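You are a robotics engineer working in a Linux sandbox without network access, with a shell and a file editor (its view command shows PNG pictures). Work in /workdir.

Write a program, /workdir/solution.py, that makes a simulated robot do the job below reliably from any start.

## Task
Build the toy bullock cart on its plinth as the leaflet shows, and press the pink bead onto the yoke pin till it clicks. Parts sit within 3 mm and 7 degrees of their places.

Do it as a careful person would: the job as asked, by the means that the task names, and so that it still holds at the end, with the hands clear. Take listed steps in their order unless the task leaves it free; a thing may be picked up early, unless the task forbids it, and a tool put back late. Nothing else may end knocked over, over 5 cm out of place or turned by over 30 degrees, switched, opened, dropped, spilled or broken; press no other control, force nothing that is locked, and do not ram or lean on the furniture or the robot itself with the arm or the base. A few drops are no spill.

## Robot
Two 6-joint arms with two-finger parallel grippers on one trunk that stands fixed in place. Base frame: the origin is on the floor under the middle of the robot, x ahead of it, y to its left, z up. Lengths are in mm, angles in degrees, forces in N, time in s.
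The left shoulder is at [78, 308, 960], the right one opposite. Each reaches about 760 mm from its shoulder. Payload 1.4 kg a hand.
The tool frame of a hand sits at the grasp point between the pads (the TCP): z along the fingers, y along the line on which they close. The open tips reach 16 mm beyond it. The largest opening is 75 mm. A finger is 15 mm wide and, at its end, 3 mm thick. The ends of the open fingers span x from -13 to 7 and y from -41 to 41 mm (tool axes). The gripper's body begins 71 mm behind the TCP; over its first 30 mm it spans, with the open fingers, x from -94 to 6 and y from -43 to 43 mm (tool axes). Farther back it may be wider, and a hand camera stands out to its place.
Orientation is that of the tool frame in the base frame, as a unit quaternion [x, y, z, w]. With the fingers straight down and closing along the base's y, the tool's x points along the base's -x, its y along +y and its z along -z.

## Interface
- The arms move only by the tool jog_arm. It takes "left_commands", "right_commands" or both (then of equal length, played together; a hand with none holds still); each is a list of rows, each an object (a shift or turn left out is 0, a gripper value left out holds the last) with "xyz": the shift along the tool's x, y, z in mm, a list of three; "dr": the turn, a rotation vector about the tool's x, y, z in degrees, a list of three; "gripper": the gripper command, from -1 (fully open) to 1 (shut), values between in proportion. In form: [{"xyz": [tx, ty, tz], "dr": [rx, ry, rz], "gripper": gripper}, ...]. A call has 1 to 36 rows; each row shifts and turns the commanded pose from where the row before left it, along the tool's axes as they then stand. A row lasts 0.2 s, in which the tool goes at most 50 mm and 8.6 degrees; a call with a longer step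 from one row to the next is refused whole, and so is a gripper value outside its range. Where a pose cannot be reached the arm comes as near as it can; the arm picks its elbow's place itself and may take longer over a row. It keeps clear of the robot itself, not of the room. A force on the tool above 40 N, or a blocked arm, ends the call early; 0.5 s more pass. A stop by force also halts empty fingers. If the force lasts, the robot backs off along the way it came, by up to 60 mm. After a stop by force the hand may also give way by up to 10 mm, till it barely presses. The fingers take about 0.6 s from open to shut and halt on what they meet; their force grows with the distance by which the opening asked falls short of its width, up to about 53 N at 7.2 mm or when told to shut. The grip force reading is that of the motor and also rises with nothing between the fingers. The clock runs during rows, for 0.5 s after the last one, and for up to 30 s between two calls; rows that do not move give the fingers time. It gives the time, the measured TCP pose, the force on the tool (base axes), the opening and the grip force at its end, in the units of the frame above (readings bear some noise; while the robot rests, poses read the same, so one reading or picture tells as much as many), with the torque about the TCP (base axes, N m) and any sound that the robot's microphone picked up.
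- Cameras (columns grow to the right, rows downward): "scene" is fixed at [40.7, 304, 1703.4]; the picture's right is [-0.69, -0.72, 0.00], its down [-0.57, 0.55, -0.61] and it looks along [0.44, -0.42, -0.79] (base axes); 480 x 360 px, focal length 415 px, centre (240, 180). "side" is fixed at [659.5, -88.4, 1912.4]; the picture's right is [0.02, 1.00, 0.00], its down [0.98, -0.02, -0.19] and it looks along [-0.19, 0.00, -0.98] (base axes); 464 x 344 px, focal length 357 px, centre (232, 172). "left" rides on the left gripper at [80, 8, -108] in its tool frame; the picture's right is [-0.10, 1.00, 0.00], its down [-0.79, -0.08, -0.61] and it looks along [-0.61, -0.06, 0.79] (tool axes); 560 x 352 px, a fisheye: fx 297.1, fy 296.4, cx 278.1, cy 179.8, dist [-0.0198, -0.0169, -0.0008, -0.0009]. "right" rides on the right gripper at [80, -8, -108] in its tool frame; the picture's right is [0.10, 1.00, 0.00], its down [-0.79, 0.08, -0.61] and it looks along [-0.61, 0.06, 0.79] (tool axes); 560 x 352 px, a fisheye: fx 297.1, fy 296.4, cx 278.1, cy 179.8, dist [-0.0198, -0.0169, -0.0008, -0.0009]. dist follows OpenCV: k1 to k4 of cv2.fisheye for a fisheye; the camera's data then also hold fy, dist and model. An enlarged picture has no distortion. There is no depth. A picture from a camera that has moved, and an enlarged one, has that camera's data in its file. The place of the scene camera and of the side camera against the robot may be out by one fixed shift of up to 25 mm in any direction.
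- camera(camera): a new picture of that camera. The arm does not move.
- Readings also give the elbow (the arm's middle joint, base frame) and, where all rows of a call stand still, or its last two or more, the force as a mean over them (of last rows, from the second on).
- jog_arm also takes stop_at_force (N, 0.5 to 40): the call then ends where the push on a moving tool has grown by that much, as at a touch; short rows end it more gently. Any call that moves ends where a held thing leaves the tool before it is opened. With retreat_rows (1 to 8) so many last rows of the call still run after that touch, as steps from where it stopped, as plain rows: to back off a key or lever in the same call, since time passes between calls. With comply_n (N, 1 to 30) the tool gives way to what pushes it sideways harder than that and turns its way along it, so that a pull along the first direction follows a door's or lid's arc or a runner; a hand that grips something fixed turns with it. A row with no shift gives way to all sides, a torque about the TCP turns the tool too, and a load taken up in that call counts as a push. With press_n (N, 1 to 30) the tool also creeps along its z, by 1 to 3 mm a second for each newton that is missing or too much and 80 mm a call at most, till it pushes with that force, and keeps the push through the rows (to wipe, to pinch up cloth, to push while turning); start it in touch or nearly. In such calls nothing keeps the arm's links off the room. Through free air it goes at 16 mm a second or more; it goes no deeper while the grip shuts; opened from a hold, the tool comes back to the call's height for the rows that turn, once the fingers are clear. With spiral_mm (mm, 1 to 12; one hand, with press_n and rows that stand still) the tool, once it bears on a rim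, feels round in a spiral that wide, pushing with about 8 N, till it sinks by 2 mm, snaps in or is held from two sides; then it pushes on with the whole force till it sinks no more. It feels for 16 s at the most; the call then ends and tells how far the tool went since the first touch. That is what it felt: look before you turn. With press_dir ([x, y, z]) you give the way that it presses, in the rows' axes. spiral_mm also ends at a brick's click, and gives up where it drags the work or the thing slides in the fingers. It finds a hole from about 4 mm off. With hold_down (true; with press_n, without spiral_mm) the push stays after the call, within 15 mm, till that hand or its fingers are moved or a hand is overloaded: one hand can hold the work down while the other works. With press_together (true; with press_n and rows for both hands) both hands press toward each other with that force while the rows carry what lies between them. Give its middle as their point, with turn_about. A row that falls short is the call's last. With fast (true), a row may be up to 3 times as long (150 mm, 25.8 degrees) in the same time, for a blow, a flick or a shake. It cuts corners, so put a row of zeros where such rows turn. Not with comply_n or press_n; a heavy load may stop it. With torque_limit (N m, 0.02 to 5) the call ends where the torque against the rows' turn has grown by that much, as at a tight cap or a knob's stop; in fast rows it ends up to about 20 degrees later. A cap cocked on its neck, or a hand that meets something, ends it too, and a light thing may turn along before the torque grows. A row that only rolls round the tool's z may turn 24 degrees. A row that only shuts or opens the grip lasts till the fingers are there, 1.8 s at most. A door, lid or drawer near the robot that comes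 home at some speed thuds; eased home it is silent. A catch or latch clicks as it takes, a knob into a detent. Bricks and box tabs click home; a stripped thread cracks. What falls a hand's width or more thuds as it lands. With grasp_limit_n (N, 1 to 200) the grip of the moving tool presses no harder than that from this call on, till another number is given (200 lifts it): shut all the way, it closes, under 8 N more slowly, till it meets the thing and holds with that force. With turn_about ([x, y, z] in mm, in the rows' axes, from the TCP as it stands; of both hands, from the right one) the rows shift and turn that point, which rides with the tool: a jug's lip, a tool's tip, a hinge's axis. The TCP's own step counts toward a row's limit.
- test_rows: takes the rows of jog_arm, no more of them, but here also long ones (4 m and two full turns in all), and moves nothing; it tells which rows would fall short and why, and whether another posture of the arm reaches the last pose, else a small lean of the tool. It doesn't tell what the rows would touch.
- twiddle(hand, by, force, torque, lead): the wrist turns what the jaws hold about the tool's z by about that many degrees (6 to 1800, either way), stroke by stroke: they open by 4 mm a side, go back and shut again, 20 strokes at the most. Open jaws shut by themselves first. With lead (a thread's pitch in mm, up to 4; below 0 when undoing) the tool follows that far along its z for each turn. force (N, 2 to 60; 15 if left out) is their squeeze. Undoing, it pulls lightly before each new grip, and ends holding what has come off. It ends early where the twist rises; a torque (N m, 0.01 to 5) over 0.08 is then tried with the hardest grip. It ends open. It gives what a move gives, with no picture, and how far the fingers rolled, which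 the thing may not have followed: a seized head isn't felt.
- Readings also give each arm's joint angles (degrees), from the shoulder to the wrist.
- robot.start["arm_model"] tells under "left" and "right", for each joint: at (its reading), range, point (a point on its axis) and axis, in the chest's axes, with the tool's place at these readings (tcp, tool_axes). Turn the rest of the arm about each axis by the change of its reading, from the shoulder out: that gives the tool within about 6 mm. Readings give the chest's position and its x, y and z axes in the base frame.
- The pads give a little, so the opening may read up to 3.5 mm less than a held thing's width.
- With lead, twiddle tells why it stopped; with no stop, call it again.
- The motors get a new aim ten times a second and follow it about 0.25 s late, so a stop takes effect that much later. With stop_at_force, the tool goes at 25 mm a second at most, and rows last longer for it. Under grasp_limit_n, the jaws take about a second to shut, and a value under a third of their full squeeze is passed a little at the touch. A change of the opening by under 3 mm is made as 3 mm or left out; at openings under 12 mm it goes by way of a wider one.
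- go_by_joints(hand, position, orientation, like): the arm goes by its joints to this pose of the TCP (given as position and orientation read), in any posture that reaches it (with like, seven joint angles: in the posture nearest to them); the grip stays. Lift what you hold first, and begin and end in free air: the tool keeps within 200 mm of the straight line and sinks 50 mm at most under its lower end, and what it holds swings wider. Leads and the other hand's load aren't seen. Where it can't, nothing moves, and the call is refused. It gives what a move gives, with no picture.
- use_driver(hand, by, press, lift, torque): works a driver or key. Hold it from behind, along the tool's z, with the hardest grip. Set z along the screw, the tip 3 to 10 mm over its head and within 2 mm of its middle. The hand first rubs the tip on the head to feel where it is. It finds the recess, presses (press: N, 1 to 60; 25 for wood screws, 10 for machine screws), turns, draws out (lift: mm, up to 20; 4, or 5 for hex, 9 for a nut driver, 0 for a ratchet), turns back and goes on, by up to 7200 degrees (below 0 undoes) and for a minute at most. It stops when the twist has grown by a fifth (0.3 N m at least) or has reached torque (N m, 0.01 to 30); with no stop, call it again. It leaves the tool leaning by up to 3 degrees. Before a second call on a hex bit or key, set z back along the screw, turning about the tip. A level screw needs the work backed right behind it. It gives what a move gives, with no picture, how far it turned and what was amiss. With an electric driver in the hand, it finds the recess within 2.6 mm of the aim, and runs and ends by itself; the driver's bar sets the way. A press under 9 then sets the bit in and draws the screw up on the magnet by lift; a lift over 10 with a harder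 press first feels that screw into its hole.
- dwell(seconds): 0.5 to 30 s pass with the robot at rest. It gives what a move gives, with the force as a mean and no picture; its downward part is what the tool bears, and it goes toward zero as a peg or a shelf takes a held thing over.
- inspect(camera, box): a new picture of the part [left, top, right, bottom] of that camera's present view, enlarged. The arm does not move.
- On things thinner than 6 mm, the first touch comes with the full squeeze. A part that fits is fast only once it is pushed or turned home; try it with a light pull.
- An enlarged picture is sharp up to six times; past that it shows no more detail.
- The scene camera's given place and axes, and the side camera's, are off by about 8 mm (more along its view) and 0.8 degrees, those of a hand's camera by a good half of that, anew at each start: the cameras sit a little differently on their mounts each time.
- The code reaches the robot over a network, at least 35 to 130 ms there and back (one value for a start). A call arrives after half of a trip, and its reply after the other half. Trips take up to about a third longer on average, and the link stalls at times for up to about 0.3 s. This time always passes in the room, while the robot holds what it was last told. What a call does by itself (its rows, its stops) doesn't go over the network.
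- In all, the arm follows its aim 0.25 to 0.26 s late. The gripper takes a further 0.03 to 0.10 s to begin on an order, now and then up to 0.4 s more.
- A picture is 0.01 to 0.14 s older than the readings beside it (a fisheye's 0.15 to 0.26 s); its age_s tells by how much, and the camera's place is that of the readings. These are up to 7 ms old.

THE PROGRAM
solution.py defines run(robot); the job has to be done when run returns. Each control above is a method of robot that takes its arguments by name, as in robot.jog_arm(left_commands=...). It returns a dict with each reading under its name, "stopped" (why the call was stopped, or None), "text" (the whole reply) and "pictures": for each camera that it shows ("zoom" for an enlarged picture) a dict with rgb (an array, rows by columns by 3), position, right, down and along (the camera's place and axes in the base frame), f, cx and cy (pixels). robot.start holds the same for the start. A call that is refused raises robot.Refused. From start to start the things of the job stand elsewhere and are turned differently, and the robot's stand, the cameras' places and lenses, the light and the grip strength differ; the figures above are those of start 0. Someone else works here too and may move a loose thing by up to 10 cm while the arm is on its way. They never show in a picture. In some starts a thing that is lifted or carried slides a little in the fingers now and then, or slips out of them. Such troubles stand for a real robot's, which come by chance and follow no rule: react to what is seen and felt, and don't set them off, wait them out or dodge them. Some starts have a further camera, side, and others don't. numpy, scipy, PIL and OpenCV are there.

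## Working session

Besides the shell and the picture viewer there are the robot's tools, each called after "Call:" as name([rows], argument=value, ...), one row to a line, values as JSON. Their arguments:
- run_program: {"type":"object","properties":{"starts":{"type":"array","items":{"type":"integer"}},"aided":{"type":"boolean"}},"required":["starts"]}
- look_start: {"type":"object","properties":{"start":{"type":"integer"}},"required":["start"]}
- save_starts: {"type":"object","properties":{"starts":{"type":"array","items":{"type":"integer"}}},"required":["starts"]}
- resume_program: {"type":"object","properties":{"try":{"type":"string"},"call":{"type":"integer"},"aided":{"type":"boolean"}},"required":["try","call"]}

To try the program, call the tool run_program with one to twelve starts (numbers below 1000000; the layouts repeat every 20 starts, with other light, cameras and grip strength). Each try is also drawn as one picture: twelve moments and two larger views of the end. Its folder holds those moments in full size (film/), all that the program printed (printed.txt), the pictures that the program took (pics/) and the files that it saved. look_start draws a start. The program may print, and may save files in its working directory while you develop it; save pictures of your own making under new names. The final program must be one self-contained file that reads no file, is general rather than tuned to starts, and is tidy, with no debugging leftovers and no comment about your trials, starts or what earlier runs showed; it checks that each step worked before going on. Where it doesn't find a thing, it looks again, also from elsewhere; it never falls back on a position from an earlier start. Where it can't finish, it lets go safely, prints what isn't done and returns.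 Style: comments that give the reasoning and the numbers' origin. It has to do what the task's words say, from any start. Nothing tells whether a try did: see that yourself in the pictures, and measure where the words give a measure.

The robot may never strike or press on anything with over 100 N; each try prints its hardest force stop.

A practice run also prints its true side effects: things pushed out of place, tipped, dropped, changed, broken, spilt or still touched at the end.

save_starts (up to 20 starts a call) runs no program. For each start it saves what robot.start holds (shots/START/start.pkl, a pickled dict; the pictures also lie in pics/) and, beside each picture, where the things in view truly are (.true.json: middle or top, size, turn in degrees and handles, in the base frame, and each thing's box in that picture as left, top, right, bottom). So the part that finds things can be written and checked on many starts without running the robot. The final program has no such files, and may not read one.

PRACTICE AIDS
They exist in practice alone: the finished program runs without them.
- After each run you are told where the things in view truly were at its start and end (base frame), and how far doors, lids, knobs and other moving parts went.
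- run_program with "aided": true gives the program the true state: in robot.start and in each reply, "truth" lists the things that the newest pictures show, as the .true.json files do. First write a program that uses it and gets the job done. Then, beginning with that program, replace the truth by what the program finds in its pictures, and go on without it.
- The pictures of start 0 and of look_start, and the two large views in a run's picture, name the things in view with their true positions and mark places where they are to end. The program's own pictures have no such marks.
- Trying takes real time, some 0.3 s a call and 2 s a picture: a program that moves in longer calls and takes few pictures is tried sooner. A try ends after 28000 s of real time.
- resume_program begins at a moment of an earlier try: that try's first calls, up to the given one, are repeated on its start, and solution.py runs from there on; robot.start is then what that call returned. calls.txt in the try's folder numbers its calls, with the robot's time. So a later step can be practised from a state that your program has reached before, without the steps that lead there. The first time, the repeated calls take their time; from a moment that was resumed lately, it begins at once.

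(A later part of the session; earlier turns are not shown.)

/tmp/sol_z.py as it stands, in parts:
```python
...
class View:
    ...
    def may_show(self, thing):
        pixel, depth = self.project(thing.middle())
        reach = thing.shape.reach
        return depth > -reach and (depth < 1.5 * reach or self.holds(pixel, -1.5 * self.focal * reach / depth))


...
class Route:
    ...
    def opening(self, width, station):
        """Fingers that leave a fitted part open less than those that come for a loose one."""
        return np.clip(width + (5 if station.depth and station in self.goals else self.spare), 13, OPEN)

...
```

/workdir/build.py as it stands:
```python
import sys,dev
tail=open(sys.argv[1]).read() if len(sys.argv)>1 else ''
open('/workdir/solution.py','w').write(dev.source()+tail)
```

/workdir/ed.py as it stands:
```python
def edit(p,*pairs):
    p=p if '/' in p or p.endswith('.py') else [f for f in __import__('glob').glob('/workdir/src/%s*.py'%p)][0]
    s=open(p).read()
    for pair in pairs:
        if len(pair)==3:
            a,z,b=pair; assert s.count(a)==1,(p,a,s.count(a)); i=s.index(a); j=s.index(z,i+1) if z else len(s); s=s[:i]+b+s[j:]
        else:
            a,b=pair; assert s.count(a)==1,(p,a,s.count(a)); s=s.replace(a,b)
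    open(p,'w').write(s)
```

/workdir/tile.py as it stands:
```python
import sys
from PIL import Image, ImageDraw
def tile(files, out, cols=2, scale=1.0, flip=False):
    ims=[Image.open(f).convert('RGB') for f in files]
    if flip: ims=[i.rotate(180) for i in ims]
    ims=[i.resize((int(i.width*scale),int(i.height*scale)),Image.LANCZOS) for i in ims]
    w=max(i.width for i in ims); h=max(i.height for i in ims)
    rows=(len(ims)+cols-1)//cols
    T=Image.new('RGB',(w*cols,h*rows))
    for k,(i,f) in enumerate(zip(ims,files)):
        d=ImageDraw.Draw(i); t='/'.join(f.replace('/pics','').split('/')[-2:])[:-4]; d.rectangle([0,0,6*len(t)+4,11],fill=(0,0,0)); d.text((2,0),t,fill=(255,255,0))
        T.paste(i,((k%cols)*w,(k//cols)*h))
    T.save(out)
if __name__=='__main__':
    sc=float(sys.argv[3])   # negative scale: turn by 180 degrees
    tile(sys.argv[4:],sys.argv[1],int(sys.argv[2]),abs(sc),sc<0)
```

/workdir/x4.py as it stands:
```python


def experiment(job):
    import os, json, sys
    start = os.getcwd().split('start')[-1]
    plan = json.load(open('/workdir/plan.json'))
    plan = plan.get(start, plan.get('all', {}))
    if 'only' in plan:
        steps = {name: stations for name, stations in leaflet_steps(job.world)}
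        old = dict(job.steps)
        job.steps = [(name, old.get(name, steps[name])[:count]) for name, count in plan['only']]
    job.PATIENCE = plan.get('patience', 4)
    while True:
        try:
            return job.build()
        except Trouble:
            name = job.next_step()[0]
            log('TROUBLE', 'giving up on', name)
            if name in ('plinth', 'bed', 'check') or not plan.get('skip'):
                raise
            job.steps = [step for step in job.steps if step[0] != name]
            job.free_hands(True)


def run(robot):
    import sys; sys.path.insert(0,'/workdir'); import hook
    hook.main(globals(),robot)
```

```bash
cd /workdir && python - <<'E'
from ed import edit
edit('c',("""        shown = [thing for thing in self.scenery if picture.may_show(thing)]
""","""        shown = [thing for thing in self.scenery if picture.may_show(thing)]
        if not shown:
            return []
"""))
edit('i',("route.opening(width, None))","route.opening(width, rest))"))
E
export OMP_NUM_THREADS=1 OPENBLAS_NUM_THREADS=1 && (timeout 500 python fake.py x4.py 4 & timeout 500 python fake.py x4.py 13; wait) 2>&1 | cut -c1-200 | tail -20; for s in 4 13; do grep -v "trim\|  look\|  miss\|  find\|width\|grasp err" runs/fake_start$s/log.txt | cut -c1-170 | tail -40; done
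```

```text
DONE fitted 5 calls 210 t 289
67 the bed does not sit right
101 the yoke does not sit right
132 the bead does not click
158 the bead does not click
158 giving up on bead
DONE fitted 2 calls 173 t 268
[79 119/53]    roll 15 of 22 0.65 left -172.8
[79 119/53]    roll 22 of 22 0.63 left -175.5
[79 119/53] fit yoke at [384. -43. 812.] z [ 0.38  0.03 -0.92] q [ 53.  29. 108.  26. -15. -58.]
[83 133/54]    views 20 [(8.0, [-0.0, -0.92, -0.39]), (8.2, [0.49, -0.85, -0.21]), (8.3, [0.25, -0.94, -0.21])] took [-0.   -0.92 -0.39]
[92 140/57]    stabbed [[1.33, -1.11, 4.36], [1.34, -1.22, 3.75]] lag [ 0.   1.2  0.6 -0.9 -0.   0. ]
[95 141/58]    slid [[0.12, -0.63, -2.91], [0.12, -0.58, -2.95]] lag [-0.1  1.1  0.8 -0.9  0.7  0.4]
[101 145/60] TROUBLE the yoke does not sit right
[101 145/61] CHECKPOINT 101 1
[103 147/62] CHECKPOINT 103 2
[103 147/63] pick bead left cost 5.0 direct w 15.1 at [419. 275. 775.] z [ 0.23 -0.46 -0.86] grasp [ 8. -0. 18.] q [ 16.  36. 124.  17. -30. -96.]
[110 161/63] fit bead at [385. -47. 816.] z [ 0.17 -0.62 -0.77] q [-43.  30. 104.  13. -21.  30.]
[114 177/65]    views 44 [(7.7, [0.41, 0.72, -0.56]), (7.8, [0.59, 0.59, -0.56]), (7.9, [0.5, 0.5, -0.71])] took [ 0.41  0.72 -0.56]
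[120 185/68]    views 47 [(9.1, [-0.14, 0.55, -0.82]), (9.1, [0.83, 0.0, -0.55]), (9.2, [0.0, 0.71, -0.7])] took [-0.14  0.55 -0.82]
[123 188/69]    stabbed [[0.11, -0.23, -2.94]] lag [ 0.   1.   0.9 -0.8 -0.   0. ]
[126 190/70]    pressed 8 [[17.48, -36.97, -42.64]] [-9.3 -6.2  0.6] False
[127 192/70]    pressed 13 [[36.73, -84.97, -85.95]] [-19.8 -10.1   1.2] False
[128 193/70]    pressed 19 [[52.95, -133.29, -126.9]] [-29.4 -12.2   1.1] False
[129 195/70]    pressed 26 [[56.97, -161.99, -166.03]] [-34.2 -11.    0.5] False
[130 196/70]    pressed 33 [[61.16, -179.85, -210.14]] [-35.5  -9.1  -0.5] False
[132 204/70] TROUBLE the bead does not click
[133 205/70] CHECKPOINT 133 2
[133 205/71] fit bead at [385. -47. 819.] z [ 0.17 -0.63 -0.75] q [-42.  29. 105.  13. -23.  30.]
[137 215/72]    views 45 [(7.5, [0.35, 0.61, -0.71]), (7.8, [0.41, 0.72, -0.56]), (7.9, [0.59, 0.59, -0.56])] took [ 0.35  0.61 -0.71]
[144 222/75]    views 46 [(9.1, [0.65, 0.65, -0.39]), (9.2, [0.72, 0.42, -0.56]), (9.2, [0.83, 0.0, -0.56])] took [ 0.65  0.65 -0.39]
[149 226/77]    stabbed [[0.32, 0.28, -2.52]] lag [ 0.1  1.   0.8 -0.6 -0.   0.1]
[152 228/79]    pressed 8 [[16.69, -35.32, -40.26]] [-8.7 -4.4  0.6] False
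[153 229/79]    pressed 13 [[37.0, -86.34, -83.51]] [-19.6  -9.    1.2] False
[154 231/79]    pressed 19 [[53.95, -134.64, -123.81]] [-29.1 -11.5   1. ] False
[155 232/79]    pressed 26 [[60.39, -165.29, -163.57]] [-34.  -11.    0.4] False
[156 234/79]    pressed 33 [[62.79, -182.1, -207.71]] [-35.1  -9.1  -0.4] False
[158 242/79] TROUBLE the bead does not click
[158 242/79] TROUBLE giving up on bead
[159 243/80] put bead at [368. 509. 741.] up [0.18 0.1  0.98] z [ 0.42  0.24 -0.88]
[165 254/81] CHECKPOINT 165 2
[167 256/82]    unsure bed 0.89 [[0.3, -0.3, -2.4], [0.3, -0.2, -1.7]] 1
[167 256/82]    unsure yoke 0.91 [[-0.0, -0.4, -2.8], [-0.0, -0.3, -3.0]] 0
[169 261/83]    unsure bed 0.89 [[0.3, -0.3, -2.8], [0.3, 0.1, -2.0]] 1
[169 261/83]    unsure yoke 0.91 [[-0.1, -0.5, -2.4], [-0.1, -0.5, -2.5]] 0
[171 264/85]    unsure bed 0.91 [[0.1, -0.5, -2.7], [0.1, -0.0, -2.0]] 1
[173 268/86] DONE
[0 0/0] CHECKPOINT 0 0
[22 32/24] plinth to [471.   8. 740.] [  0.   0. -34.] cost 17 stay 137 of 74
[22 32/24] pick plinth left cost 2.0 direct w 15.8 at [509.  -5. 804.] z [ 0.43  0.25 -0.87] grasp [-21.   1.  64.] q [-46.  63.  58.  50.  26. 108.]
[34 56/26] put plinth at [471.   8. 740.] up [0. 0. 1.] z [-0.17 -0.49 -0.85]
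[41 71/27] CHECKPOINT 41 0
[41 71/27] pick bed left cost 4.7 direct w 9.7 at [553. 376. 778.] z [ 0.48  0.03 -0.88] grasp [ -0. -50.  -1.] q [ 9. 52. 77. 31. -6.  8.]
[49 85/29] fit bed at [412.  48. 806.] z [ 0.28  0.43 -0.86] q [ -45.   51.   69.   68.   22. -100.]
[52 95/30]    views 17 [(11.5, [-0.0, 0.98, -0.21]), (12.9, [-0.0, 0.92, -0.39]), (13.1, [-0.0, 0.83, -0.56])] took [-0.    0.98 -0.21]
[61 104/32]    stabbed [[0.92, -0.44, -4.55], [0.96, -0.7, -2.02]] lag [ 0.   1.   1.2 -1.   0.   0. ]
[67 107/35]    views 14 [(13.8, [-0.0, 0.98, -0.21]), (15.3, [-0.0, 0.83, -0.56]), (15.3, [0.25, 0.95, -0.21])] took [-0.    0.98 -0.21]
[83 125/37]    stabbed [[2.05, -0.01, -4.39], [2.14, -0.59, -0.08]] lag [-0.   1.1  1.2 -0.8 -0.  -0. ]
[96 134/42]    stabbed [[1.6, 0.62, -1.33], [1.61, 0.36, 0.1]] lag [ 0.   1.4  1.2 -0.8  0.   0. ]
[102 138/44] CHECKPOINT 102 1
[102 138/45] pick wheel left cost 0.2 direct w 7.9 at [487. 372. 824.] z [ 0.    0.15 -0.99] grasp [-39. -10.   0.] q [ 1. 49. 74. 65.  5. 93.]
[108 150/46] fit wheel at [391.  13. 797.] z [ 0.08 -0.06 -1.  ] q [-43.  54.  60.  64.  -8.  -8.]
[112 166/48]    views 24 [(7.7, [-0.0, 0.92, -0.39]), (7.7, [0.24, 0.89, -0.39]), (7.8, [0.21, 0.8, -0.56])] took [-0.    0.92 -0.39]
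[118 171/49]    stabbed [[-0.91, 1.98, 29.89]] lag [ 0.2 -1.2  1.2 -0.8  0.4  0.4]
[121 174/50]    slid [[0.05, 1.84, -1.17]] lag [ 0.3 -1.2  1.  -0.7 -0.5  0.5]
[127 178/53] CHECKPOINT 127 2
[127 178/53] pick wheel left cost 0.5 direct w 7.9 at [489. 285. 820.] z [-0.01 -0.06 -1.  ] grasp [-34.  27.  -0.] q [  5.  52.  69.  67.  -7. -83.]
[133 189/54] fit wheel at [436.  83. 797.] z [ 0.17 -0.11 -0.98] q [-24.  52.  62.  60.  -9.  11.]
[136 196/55]    views 20 [(7.1, [-0.0, 0.92, -0.39]), (7.3, [-0.0, 0.83, -0.56]), (7.5, [0.24, 0.89, -0.39])] took [-0.    0.92 -0.39]
[143 202/57]    stabbed [[-0.73, 0.72, 27.41]] lag [-0.1 -1.2  0.9 -0.7  0.1 -0.5]
[146 205/58]    slid [[-0.07, 0.46, -1.34]] lag [-0.4 -1.1  0.9 -0.8  0.7 -0.6]
[152 209/61] CHECKPOINT 152 3
[152 209/61] pick linchpin left cost 2.5 direct w 11.8 at [413. 477. 764.] z [ 0.45  0.15 -0.88] grasp [ 6. -0. 19.] q [ 26.  35. 113.  13.  -5.  13.]
[154 213/63] pick linchpin left cost 1.1 direct w 11.8 at [420. 478. 768.] z [-0.01 -0.09 -1.  ] grasp [ 0.  1. 17.] q [ 31.  60.  67.  65.  -4. -41.]
[161 224/64] fit linchpin at [447. 100. 802.] z [-0.05 -0.09 -1.  ] q [-19.  53.  64.  69. -12. -72.]
[164 228/65]    views 31 [(7.4, [-0.0, 0.92, -0.39]), (7.5, [-0.0, 0.98, -0.21]), (7.6, [-0.25, 0.95, -0.21])] took [-0.    0.92 -0.39]
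[170 235/68]    views 32 [(8.2, [0.69, 0.69, -0.21]), (8.3, [0.65, 0.65, -0.39]), (8.4, [0.58, 0.59, -0.56])] took [ 0.69  0.69 -0.21]
[173 238/69]    stabbed [[0.77, 0.07, -0.3]] lag [ 0.   1.2  0.9 -0.6  0.   0. ]
[179 242/72] CHECKPOINT 179 4
[179 242/72] pick linchpin left cost 2.2 direct w 11.8 at [480. 466. 768.] z [-0.02  0.13 -0.99] grasp [-0. -1. 17.] q [ 23.  62.  60.  64.   6. -71.]
[186 253/73] fit linchpin at [381.  -0. 802.] z [-0.06 -0.08 -0.99] q [-44.  48.  70.  64. -14.  82.]
[190 269/75]    views 27 [(8.1, [0.21, 0.8, -0.56]), (8.1, [0.41, 0.72, -0.56]), (8.3, [0.59, 0.59, -0.56])] took [ 0.21  0.8  -0.56]
[196 275/78]    views 27 [(7.8, [0.72, 0.42, -0.56]), (8.5, [0.8, 0.22, -0.56]), (9.0, [0.59, 0.59, -0.56])] took [ 0.72  0.42 -0.56]
[201 279/80]    stabbed [[1.05, -0.48, 0.8]] lag [ 0.   1.3  0.9 -0.6  0.   0. ]
[207 283/83] CHECKPOINT 207 5
[210 289/85] DONE
```

```bash
cd /workdir && python build.py x4.py
```

```text
(no output)
```

Call:
run_program(starts=[4,13], aided=true)

```text
start 4: the program ran to its end; ended at 310 s after 162 calls; force stops 0; side effects: cart bed on the floor; cart yoke on the floor; cart knob is still touched; picture: runs/026_start4/film.png
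truly, at the start (base frame, mm): cart plinth middle [588.0, -34.0, 777.0], turned -94.0 degrees; brass linchpin middle [421.0, 424.0, 746.0], turned 171.0 degrees; cart side rail middle [542.0, -274.0, 768.0], turned -91.0 degrees; cart wheel middle [497.0, 206.0, 785.0], turned -90.0 degrees; cart wheel middle [497.0, 331.0, 785.0], turned -90.0 degrees; brass linchpin middle [377.0, 110.0, 746.0], turned 78.0 degrees; cart side rail middle [587.0, -275.0, 768.0], turned -91.0 degrees; red cart stake middle [437.0, -280.0, 777.0], turned 89.0 degrees; wooden bullock middle [631.0, -539.0, 753.0], turned -7.0 degrees; yellow cart stake middle [438.0, -230.0, 777.0], turned 89.0 degrees; red cart stake middle [436.0, -330.0, 777.0], turned 89.0 degrees; red cart stake middle [488.0, -231.0, 777.0], turned 89.0 degrees; cart bed middle [612.0, 268.0, 782.0], turned -90.0 degrees; yellow cart stake middle [486.0, -331.0, 777.0], turned 89.0 degrees; red cart stake middle [487.0, -281.0, 777.0], turned 89.0 degrees; toy milk churn middle [455.0, -385.0, 775.0], turned 89.0 degrees
truly, at the end (base frame, mm): cart plinth middle [502.0, -15.0, 777.0], turned -74.0 degrees; brass linchpin middle [421.0, 424.0, 746.0], turned 171.0 degrees; cart side rail middle [543.0, -274.0, 768.0], turned -91.0 degrees; cart wheel middle [496.0, 211.0, 785.0], turned -90.0 degrees; cart wheel middle [496.0, 336.0, 785.0], turned -90.0 degrees; brass linchpin middle [377.0, 110.0, 746.0], turned 78.0 degrees; cart side rail middle [588.0, -275.0, 768.0], turned -91.0 degrees; red cart stake middle [437.0, -280.0, 777.0], turned 89.0 degrees; wooden bullock middle [631.0, -539.0, 753.0], turned -7.0 degrees; yellow cart stake middle [438.0, -230.0, 777.0], turned 89.0 degrees; red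 cart stake middle [436.0, -330.0, 777.0], turned 89.0 degrees; red cart stake middle [488.0, -231.0, 777.0], turned 89.0 degrees; cart bed middle [195.0, -247.0, 13.0], turned -136.0 degrees; yellow cart stake middle [486.0, -331.0, 777.0], turned 89.0 degrees; red cart stake middle [487.0, -281.0, 777.0], turned 89.0 degrees; toy milk churn middle [455.0, -385.0, 775.0], turned 89.0 degrees
105 the yoke does not go home
114 there is no way to take the yoke to its place
114 giving up on yoke
133 the bed is not where it should be
159 the bed is nowhere to be seen
159 giving up on bead
FAILED Trouble('something holds the left arm up') fitted 1 calls 162 t 310

start 13: the program ran to its end; ended at 463 s after 290 calls; force stops 0; side effects: none; picture: runs/026_start13/film.png
truly, at the start (base frame, mm): cart plinth middle [510.0, 15.0, 777.0], turned 105.0 degrees; brass linchpin middle [484.0, 464.0, 755.0], turned -116.0 degrees; cart side rail middle [523.0, -224.0, 768.0], turned -91.0 degrees; cart wheel middle [495.0, 256.0, 785.0], turned -90.0 degrees; cart wheel middle [495.0, 381.0, 785.0], turned -90.0 degrees; brass linchpin middle [423.0, 474.0, 755.0], turned -148.0 degrees; cart side rail middle [568.0, -224.0, 768.0], turned -91.0 degrees; red cart stake middle [418.0, -231.0, 777.0], turned 89.0 degrees; wooden bullock middle [626.0, -421.0, 798.0], turned -6.0 degrees; yellow cart stake middle [419.0, -181.0, 777.0], turned 89.0 degrees; red cart stake middle [418.0, -281.0, 777.0], turned 89.0 degrees; red cart stake middle [469.0, -181.0, 777.0], turned 89.0 degrees; cart bed middle [610.0, 318.0, 782.0], turned -90.0 degrees; yellow cart stake middle [468.0, -281.0, 777.0], turned 89.0 degrees; red cart stake middle [468.0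, -231.0, 777.0], turned 89.0 degrees; toy milk churn middle [420.0, -440.0, 768.0], turned 107.0 degrees
truly, at the end (base frame, mm): cart plinth middle [477.0, 10.0, 777.0], turned -34.0 degrees; brass linchpin middle [385.0, 1.0, 808.0], turned 24.0 degrees; cart side rail middle [523.0, -224.0, 768.0], turned -91.0 degrees; cart wheel middle [394.0, 16.0, 798.0], turned 146.0 degrees; cart wheel middle [441.0, 85.0, 798.0], turned 146.0 degrees; brass linchpin middle [452.0, 100.0, 808.0], turned -142.0 degrees; cart side rail middle [568.0, -224.0, 768.0], turned -91.0 degrees; red cart stake middle [418.0, -231.0, 777.0], turned 89.0 degrees; wooden bullock middle [626.0, -421.0, 798.0], turned -6.0 degrees; yellow cart stake middle [419.0, -181.0, 777.0], turned 89.0 degrees; red cart stake middle [418.0, -281.0, 777.0], turned 89.0 degrees; red cart stake middle [469.0, -181.0, 777.0], turned 89.0 degrees; cart bed middle [465.0, 19.0, 812.0], turned -34.0 degrees; yellow cart stake middle [468.0, -281.0, 777.0], turned 89.0 degrees; red cart stake middle [468.0, -231.0, 777.0], turned 89.0 degrees; toy milk churn middle [420.0, -440.0, 768.0], turned 107.0 degrees
145 the wheel does not go home
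259 the linchpin does not stay where it is seen
DONE fitted 5 calls 290 t 463
```

```bash
cd /workdir; grep -v "trim\|  find\|width\|grasp err" runs/026_start4/log.txt | cut -c1-210 | sed -n 20,175p
```

```text
[32 74/83]    miss [[8.58, -11.11, 31.62], [8.65, -8.35, 28.71]] was [[0.0, -6.3, 28.5], [0.0, -5.1, 28.7]] [-0.9 -1.6 -1.6] sd [0.33 0.99 0.71]
[33 81/92]    views 30 [(8.3, [0.24, 0.89, -0.39]), (8.4, [0.0, 0.92, -0.39]), (9.0, [0.26, 0.94, -0.2])] took [ 0.24  0.89 -0.39]
[34 81/94]     look right j0 bed 0.61 plint 0.68
[34 81/94]    miss [[6.84, -10.8, 30.37], [6.94, -7.99, 26.76]] was [[7.4, -11.1, 30.9], [7.4, -8.5, 28.1]] [-1.3 -2.  -1.6] sd [0.53 0.32 0.42]
[40 88/104]     look left j0 bed 0.63 plint 0.68
[40 88/104]    miss [[2.05, 0.77, 19.65], [2.05, 0.91, 19.74]] was [[0.9, 1.9, 19.7], [0.9, 1.8, 19.7]] [ 0.9  0.1 -0.1] sd [0.23 0.51 0.5 ]
[41 88/106]     look right j0 bed 0.62 plint 0.70
[41 88/106]    miss [[1.8, 1.52, 19.71], [1.8, 1.61, 19.65]] was [[2.1, 0.8, 19.6], [2.1, 0.9, 19.7]] [ 0.7 -0.  -0. ] sd [0.34 0.25 0.3 ]
[48 97/117]     look left j0 bed 0.59 plint 0.66
[48 97/117]    miss [[0.25, -2.28, 11.62], [0.25, -1.91, 11.59]] was [[-1.8, -1.3, 10.9], [-1.8, -1.2, 11.1]] [ 0.8 -0.  -0.2] sd [0.23 0.47 0.46]
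[49 97/119]     look right j0 bed 0.63 plint 0.78
[49 97/119]    miss [[0.03, -1.55, 11.67], [0.03, -1.23, 11.6]] was [[0.3, -2.3, 11.6], [0.3, -1.9, 11.6]] [ 0.6 -0.  -0.2] sd [0.33 0.23 0.29]
[51 99/122]     look left j0 bed 0.60 plint 0.67
[51 99/122]    miss [[0.42, 0.59, 13.24], [0.42, 0.56, 13.0]] was [[0.3, 1.1, 13.1], [0.3, 1.1, 12.8]] [ 1.5 -0.1  0. ] sd [0.21 0.39 0.37]
[52 99/124]     look right j0 bed 0.63 plint 0.72
[52 99/124]    miss [[0.2, 1.28, 13.34], [0.2, 1.17, 13.08]] was [[0.4, 0.6, 13.2], [0.4, 0.6, 13.0]] [ 1.3 -0.1  0.1] sd [0.32 0.21 0.28]
[53 102/126]    stabbed [[-1.0, -0.28, 2.03], [-1.0, -0.63, 2.14]] lag [-0.   2.   0.1 -0.6  0.   0.1]
[54 102/128]     look left j0 bed 0.58 plint 0.65
[54 102/128]    miss [[-1.04, -1.71, 3.73], [-1.03, -1.24, 3.05]] was [[-1.0, -0.3, 2.0], [-1.0, -0.6, 2.1]] [ 1.1 -0.4 -0.3] sd [0.29 0.76 0.63]
[55 102/130]     look right j0 bed 0.62 plint 0.78
[55 102/130]    miss [[-0.36, -0.12, 1.28], [-0.36, -0.14, 1.46]] was [[-1.0, -1.7, 3.7], [-1.0, -1.2, 3.0]] [0.8 0.1 0. ] sd [0.35 0.28 0.32]
[58 106/134]     look left j0 bed 0.68 plint 0.70
[58 106/134]    miss [[-0.36, -0.0, 0.35], [-0.36, 0.17, -0.18]] was [[-0.0, 0.0, 0.7], [0.0, -0.0, 0.7]] [-0.1 -0.3 -0.1] sd [0.26 0.5  0.53]
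[59 106/136]     look right j0 bed 0.64 plint 0.77
[59 106/136]    miss [[-0.53, 0.13, 0.45], [-0.53, -0.09, 0.14]] was [[-0.4, -0.0, 0.4], [-0.4, 0.2, -0.2]] [-0.1 -0.2  0.1] sd [0.22 0.26 0.27]
[59 106/136] CHECKPOINT 59 1
[59 106/142] pick yoke right cost 11.9 direct w 13.1 at [ 637. -327.  779.] z [ 0.35  0.49 -0.8 ] grasp [41. -4. 14.] q [ -7.  57.  70.  31.  33. -95.]
[61 116/148]     look right j0 yoke 0.76
[63 118/151]     look right j0 yoke 0.69
[72 130/169]     look right j0 yoke 0.77
[72 130/169]    roll 0 of 25 0.77 left -155.1
[72 130/169]     look right j0 yoke 0.76
[72 130/169]    roll 6 of 25 0.76 left -155.6
[72 130/170]     look right j0 yoke 0.76
[72 130/170]    roll 13 of 25 0.76 left -156.0
[72 130/170]     look right j0 yoke 0.76
[72 130/170]    roll 19 of 25 0.76 left -157.0
[72 130/170]     look right j0 yoke 0.75
[72 130/170]    roll 25 of 25 0.75 left -157.9
[72 130/170] fit yoke at [ 591. -138.  815.] z [ 0.47 -0.41 -0.78] q [ 30.  54.  59.  50. -37.  23.]
[75 142/186]     look right j0 bed 0.77 yoke 0.64
[75 142/186]    miss [[0.86, -4.14, 41.2], [0.88, -5.0, 40.38]] was [[-1.7, 1.9, 37.9], [-1.7, 1.6, 38.1]] [-1.  -1.2  1.2] sd [1.09 0.52 0.61]
[76 148/193]    views 15 [(11.5, [0.0, -0.92, -0.39]), (12.3, [0.24, -0.89, -0.39]), (12.4, [0.0, -0.98, -0.21])] took [ 0.   -0.92 -0.39]
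[77 148/195]     look left j0 bed 0.61 yoke 0.82
[77 148/195]    miss [[0.2, -4.42, 40.99], [0.21, -5.15, 40.24]] was [[0.5, -4.4, 40.6], [0.5, -5.2, 39.8]] [-1.5 -1.1  1. ] sd [0.26 0.59 0.34]
[80 152/200]     look right j0 bed 0.83 yoke 0.60
[80 152/200]    miss [[0.09, 0.19, 24.69], [0.09, 0.09, 24.26]] was [[0.3, 1.4, 25.4], [0.3, 1.3, 25.1]] [ 0.5 -0.6  0.1] sd [0.46 0.28 0.32]
[81 152/202]     look left j0 bed 0.63 yoke 0.83
[81 152/202]    miss [[0.45, 0.25, 24.76], [0.46, 0.24, 24.31]] was [[0.1, 0.2, 24.7], [0.1, 0.1, 24.3]] [ 0.2 -0.6  0. ] sd [0.21 0.38 0.26]
[88 161/214]     look right j0 bed 0.81 yoke 0.63
[88 161/214]    miss [[1.01, -1.11, 21.78], [1.03, -1.2, 20.72]] was [[0.9, 0.5, 21.5], [0.9, 0.5, 20.5]] [ 0.3 -1.5  0.1] sd [0.4  0.27 0.28]
[89 161/215]     look left j0 bed 0.63 yoke 0.83
[89 161/215]    miss [[1.36, -1.02, 21.81], [1.37, -1.01, 20.7]] was [[1.0, -1.1, 21.8], [1.0, -1.2, 20.7]] [-0.1 -1.6 -0. ] sd [0.19 0.37 0.25]
[91 162/219]     look right j0 bed 0.80 yoke 0.62
[91 162/219]    miss [[0.25, 0.38, 20.49], [0.26, 0.26, 19.64]] was [[0.2, 0.5, 20.0], [0.2, 0.4, 19.2]] [ 0.5 -1.2  0.2] sd [0.35 0.25 0.25]
[92 162/221]     look left j0 bed 0.62 yoke 0.83
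[92 162/221]    miss [[0.5, 0.39, 20.64], [0.51, 0.35, 19.76]] was [[0.3, 0.4, 20.5], [0.3, 0.3, 19.6]] [ 0.3 -1.3  0.1] sd [0.18 0.36 0.24]
[93 165/223]    stabbed [[-2.04, -0.74, 6.49], [-2.04, -0.71, 6.1]] lag [-0.   1.8 -0.1 -0.8  0.  -0.1]
[94 165/225]     look right j0 bed 0.83 yoke 0.63
[94 165/225]    miss [[-3.37, -0.79, 8.59], [-3.35, -0.69, 7.43]] was [[-2.0, -0.4, 7.3], [-2.0, -0.4, 7.0]] [ 0.1 -1.7 -0.1] sd [1.36 0.44 0.68]
[95 165/227]     look left j0 bed 0.64 yoke 0.80
[95 165/227]    miss [[-1.03, -0.5, 7.74], [-1.02, -0.62, 7.01]] was [[-3.4, -0.8, 8.6], [-3.4, -0.7, 7.4]] [-1.  -1.   0.2] sd [0.29 0.41 0.34]
[96 168/228]    slid [[0.95, -0.66, 4.4], [0.95, -0.68, 3.85]] lag [-0.3  2.1 -1.5 -0.7  1.3  0.2]
[97 168/230]     look right j0 bed 0.82 yoke 0.61
[97 168/230]    miss [[-1.78, 0.28, 4.83], [-1.77, 0.66, 3.97]] was [[1.1, -1.0, 5.0], [1.1, -1.1, 4.7]] [ 0.1 -1.2 -0.5] sd [1.31 0.41 0.66]
[98 168/233]     look left j0 bed 0.63 yoke 0.86
[98 168/233]    miss [[-0.75, 0.33, 4.56], [-0.75, 0.56, 4.09]] was [[-1.8, 0.3, 4.8], [-1.8, 0.7, 4.0]] [-0.5 -0.7 -0.3] sd [0.3  0.39 0.35]
[99 174/241]    wiggled [[-3.88, -0.38, -4.49], [-3.88, 0.09, -4.59]]
[100 174/243]     look right j1 bed 0.80 yoke 0.59
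[100 174/243]    miss [[-1.07, 0.24, 2.97], [-0.83, -0.56, -1.39]] was [[-4.1, -0.2, -4.0], [-4.1, 0.2, -3.8]] [-1.  -6.3  1.1] sd [1.64 0.47 0.79]
[101 174/245]     look left j0 bed 0.66 yoke 0.83
[101 174/245]    miss [[-1.1, 0.41, 3.35], [-0.9, -0.75, -0.44]] was [[-1.1, 0.2, 3.0], [-0.8, -0.6, -1.4]] [-2.2 -5.5  1.6] sd [0.32 0.41 0.37]
[102 182/255]    wiggled [[-1.6, -0.72, -1.29], [-1.38, -1.18, -5.44]]
[103 182/257]     look right j1 bed 0.68 yoke 0.62
[103 182/257]    miss [[0.96, 1.07, 3.85], [1.57, -2.07, -2.33]] was [[-1.5, -0.4, -0.4], [-1.2, -0.8, -5.3]] [-9.6 -9.2  3.8] sd [1.48 0.47 0.9 ]
[104 182/260]     look left j1 bed 0.60 yoke 0.81
[104 182/260]    miss [[0.1, 0.99, 4.51], [0.54, -2.23, -0.44]] was [[1.0, 1.1, 3.8], [1.6, -2.1, -2.3]] [-11.8  -7.6   3.9] sd [0.32 1.39 0.9 ]
[105 187/263] TROUBLE the yoke does not go home
[106 188/265] CHECKPOINT 106 1
[106 188/270] put yoke at [ 430. -100.  740.] up [0. 0. 1.] z [ 0.3   0.09 -0.95]
[108 196/284]     look right j0 yoke 0.64 plint 0.21
[112 202/296]     look right j0 yoke 0.09 plint 0.16
[114 206/303]     look right j0 yoke 0.04 plint 0.03
[114 206/314] TROUBLE there is no way to take the yoke to its place
[114 206/314] TROUBLE giving up on yoke
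[114 206/314] CHECKPOINT 114 1
[114 206/315] pick bead left cost 4.9 direct w 15.1 at [429. 241. 776.] z [-0.09  0.4  -0.91] grasp [11. -0. 14.] q [-22.  54.  83.  58.  20.  54.]
[117 227/335]     look left j0 bead 0.84
[119 230/338]     look left j0 bead 0.73
[123 236/345] fit bead at [ 589. -138.  821.] z [ 0.87 -0.3  -0.39] q [-44.  57.  72. -11.  21. -13.]
[125 241/356]     look left j0 bed 0.10 tray 0.21 plint 0.04 bead 0.67
[125 241/356]    miss [[-23.45, -3.74, 36.42]] was [[-10.7, -2.2, 34.6]] [ 0.1 -0.6  0.4] sd [2.52 7.06 2.09]
[126 248/366]    views 34 [(10.1, [0.24, 0.89, -0.39]), (10.2, [0.21, 0.8, -0.56]), (10.7, [0.41, 0.72, -0.56])] took [ 0.24  0.89 -0.39]
[127 248/368]     look right j0 bed 0.06 plint 0.09 bead 0.63
[127 248/368]    miss [[-23.04, -3.58, 34.26]] was [[-23.5, -3.9, 35.3]] [ 0.2 -0.   0.3] sd [2.23 6.48 1.36]
[131 254/379]     look left j0 bed 0.16 tray 0.14 plint 0.07 bead 0.77
[131 254/379]    miss [[-7.8, 2.99, 21.14]] was [[0.7, 2.4, 21.9]] [ 0.2 -2.  -1. ] sd [2.15 3.7  1.68]
[132 254/383]     look right j0 bed 0.04 plint 0.06 bead 0.59
[132 254/383]    miss [[-7.03, 3.66, 19.01]] was [[-7.8, 3.0, 21.1]] [ 0.6 -2.1 -1.1] sd [2.13 3.27 1.24]
[133 258/387] TROUBLE the bed is not where it should be
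[134 259/389] CHECKPOINT 134 1
[136 261/394]     look right j0 bed 0.14 plint 0.07
[137 261/398]     look right j0 bed 0.18 plint 0.08 yoke 0.01
[139 267/409]     look right j0 bed 0.06 rail 0.41 plint 0.02 bead 0.04
[140 267/412]     look right j0 bed 0.08 plint 0.02 bead 0.05
[142 275/424]     look scene j0 rail 0.39 plint 0.04 yoke 0.01
[143 275/426]     look scene j0 rail 0.42 plint 0.04
[144 275/427]     look scene j0 plint 0.05
[146 275/432]     look side j0 plint 0.08 yoke 0.05
[147 275/433]     look side j0 plint 0.03 yoke 0.09
[148 275/434]     look side j0 plint 0.01 yoke 0.10
[151 284/447]     look right j0 plint 0.11 yoke 0.00
[153 291/463]     look right j0 plint 0.01
[155 294/468]     look right j0 plint 0.05
[157 297/474]     look right j0 
[159 300/480]     look right j0 
[159 300/481] TROUBLE the bed is nowhere to be seen
[159 300/481] TROUBLE giving up on bead
[160 302/485] put bead at [440. 150. 763.] up [-0. -1.  0.] z [ 0.    0.39 -0.92]
[161 309/494]       held up [ 2.1  3.6  3.   7.7 -0.  -0.4]
Traceback (most recent call last):
  File "solution.py", line 2668, in build
    passed = step()
  File "solution.py", line 2652, in <lambda>
    return name, lambda: self.add_part(name, stations)
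                         ~~~~~~~~~~~~~^^^^^^^^^^^^^^^^
  File "solution.py", line 2598, in add_part
    self.locate(free[0].base)
    ~~~~~~~~~~~^^^^^^^^^^^^^^
  File "solution.py", line 2130, in locate
    raise Trouble(f'the {thing.name} is nowhere to be seen')
<run_path>.Trouble: the bed is nowhere to be seen

During handling of the above exception, another exception occurred:

Traceback (most recent call last):
  File "solution.py", line 2701, in experiment
    return job.build()
           ~~~~~~~~~^^
  File "solution.py", line 2678, in build
    raise Trouble(trouble)
<run_path>.Trouble: the bed is nowhere to be seen

During handling of the above exception, another exception occurred:

Traceback (most recent call last):
  File "/workdir/hook.py", line 92, in main
    try: ns.get('experiment',ns['Job'].build)(job); end='DONE'
         ~~~~~~~~~~~~~~~~~~~~~~~~~~~~~~~~~~~~^^^^^
  File "solution.py", line 2708, in experiment
    job.free_hands(True)
    ~~~~~~~~~~~~~~^^^^^^
  File "solution.py", line 2645, in free_hands
    self.bring(hand.held, None)
    ~~~~~~~~~~^^^^^^^^^^^^^^^^^
  File "solution.py", line 2474, in bring
```

View /workdir/runs/026_start4/film.png

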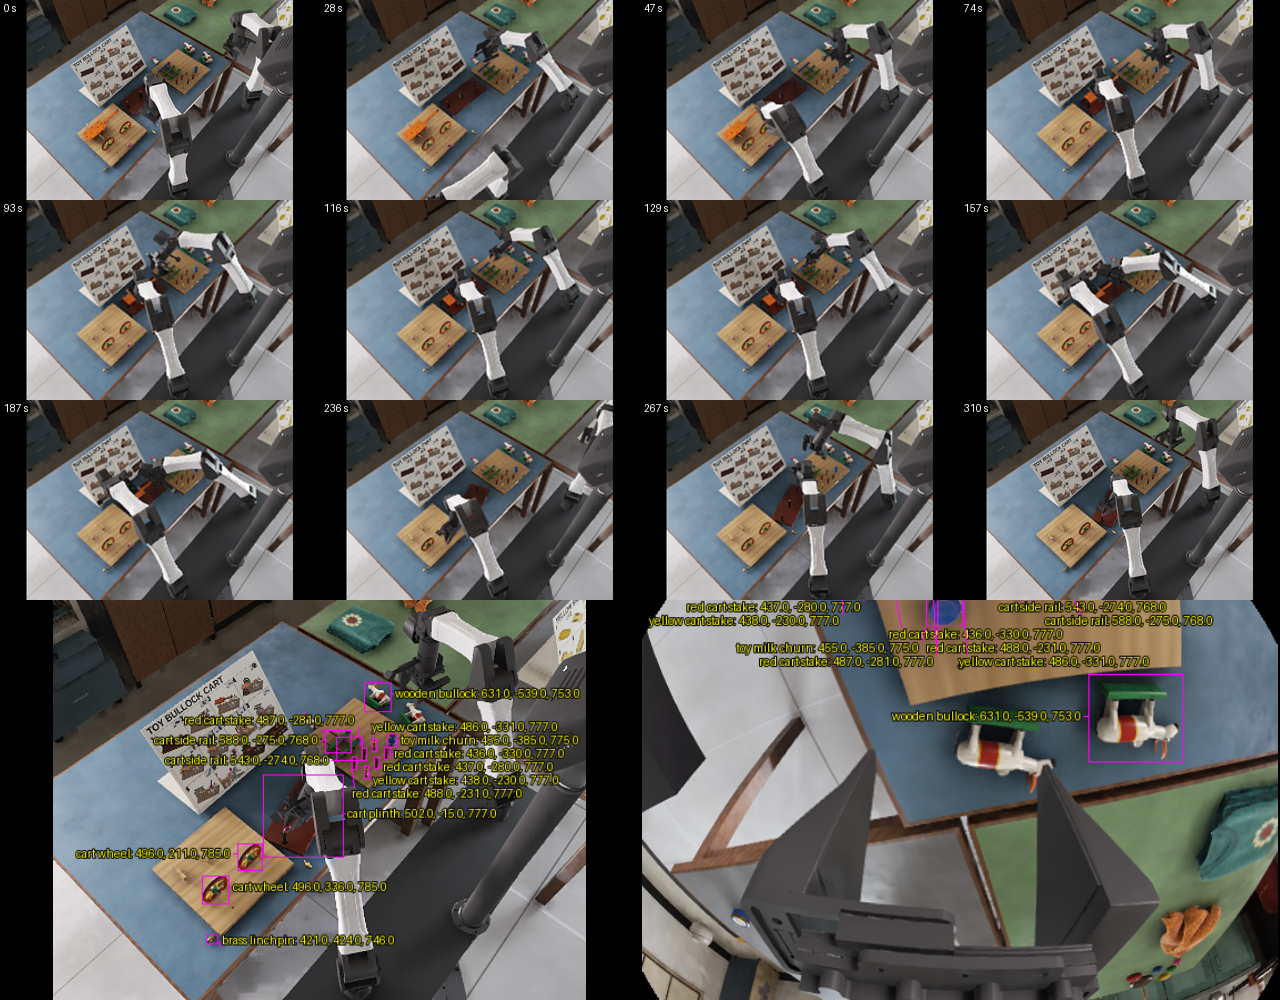

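```bash
cd /workdir && ls runs/026_start4/o | tr '\n' ' '; python tile.py v/a.png 3 0.6 runs/026_start4/o/{0092,0095,0098,0101,0104,0108}.jpg
```

```text
0003.jpg 0004.jpg 0005.jpg 0008.jpg 0010.jpg 0012.jpg 0014.jpg 0016.jpg 0018.jpg 0020.jpg 0022.jpg 0024.jpg 0026.jpg 0032.jpg 0034.jpg 0040.jpg 0041.jpg 0048.jpg 0049.jpg 0051.jpg 0052.jpg 0054.jpg 0055.jpg 0058.jpg 0059.jpg 0061.jpg 0063.jpg 0072.jpg 0075.jpg 0077.jpg 0080.jpg 0081.jpg 0088.jpg 0089.jpg 0091.jpg 0092.jpg 0094.jpg 0095.jpg 0097.jpg 0098.jpg 0100.jpg 0101.jpg 0103.jpg 0104.jpg 0108.jpg 0112.jpg 0114.jpg 0117.jpg 0119.jpg 0125.jpg 0127.jpg 0131.jpg 0132.jpg 0136.jpg 0137.jpg 0139.jpg 0140.jpg 0142.jpg 0143.jpg 0144.jpg 0146.jpg 0147.jpg 0148.jpg 0151.jpg 0153.jpg 0155.jpg 0157.jpg 0159.jpg 
```

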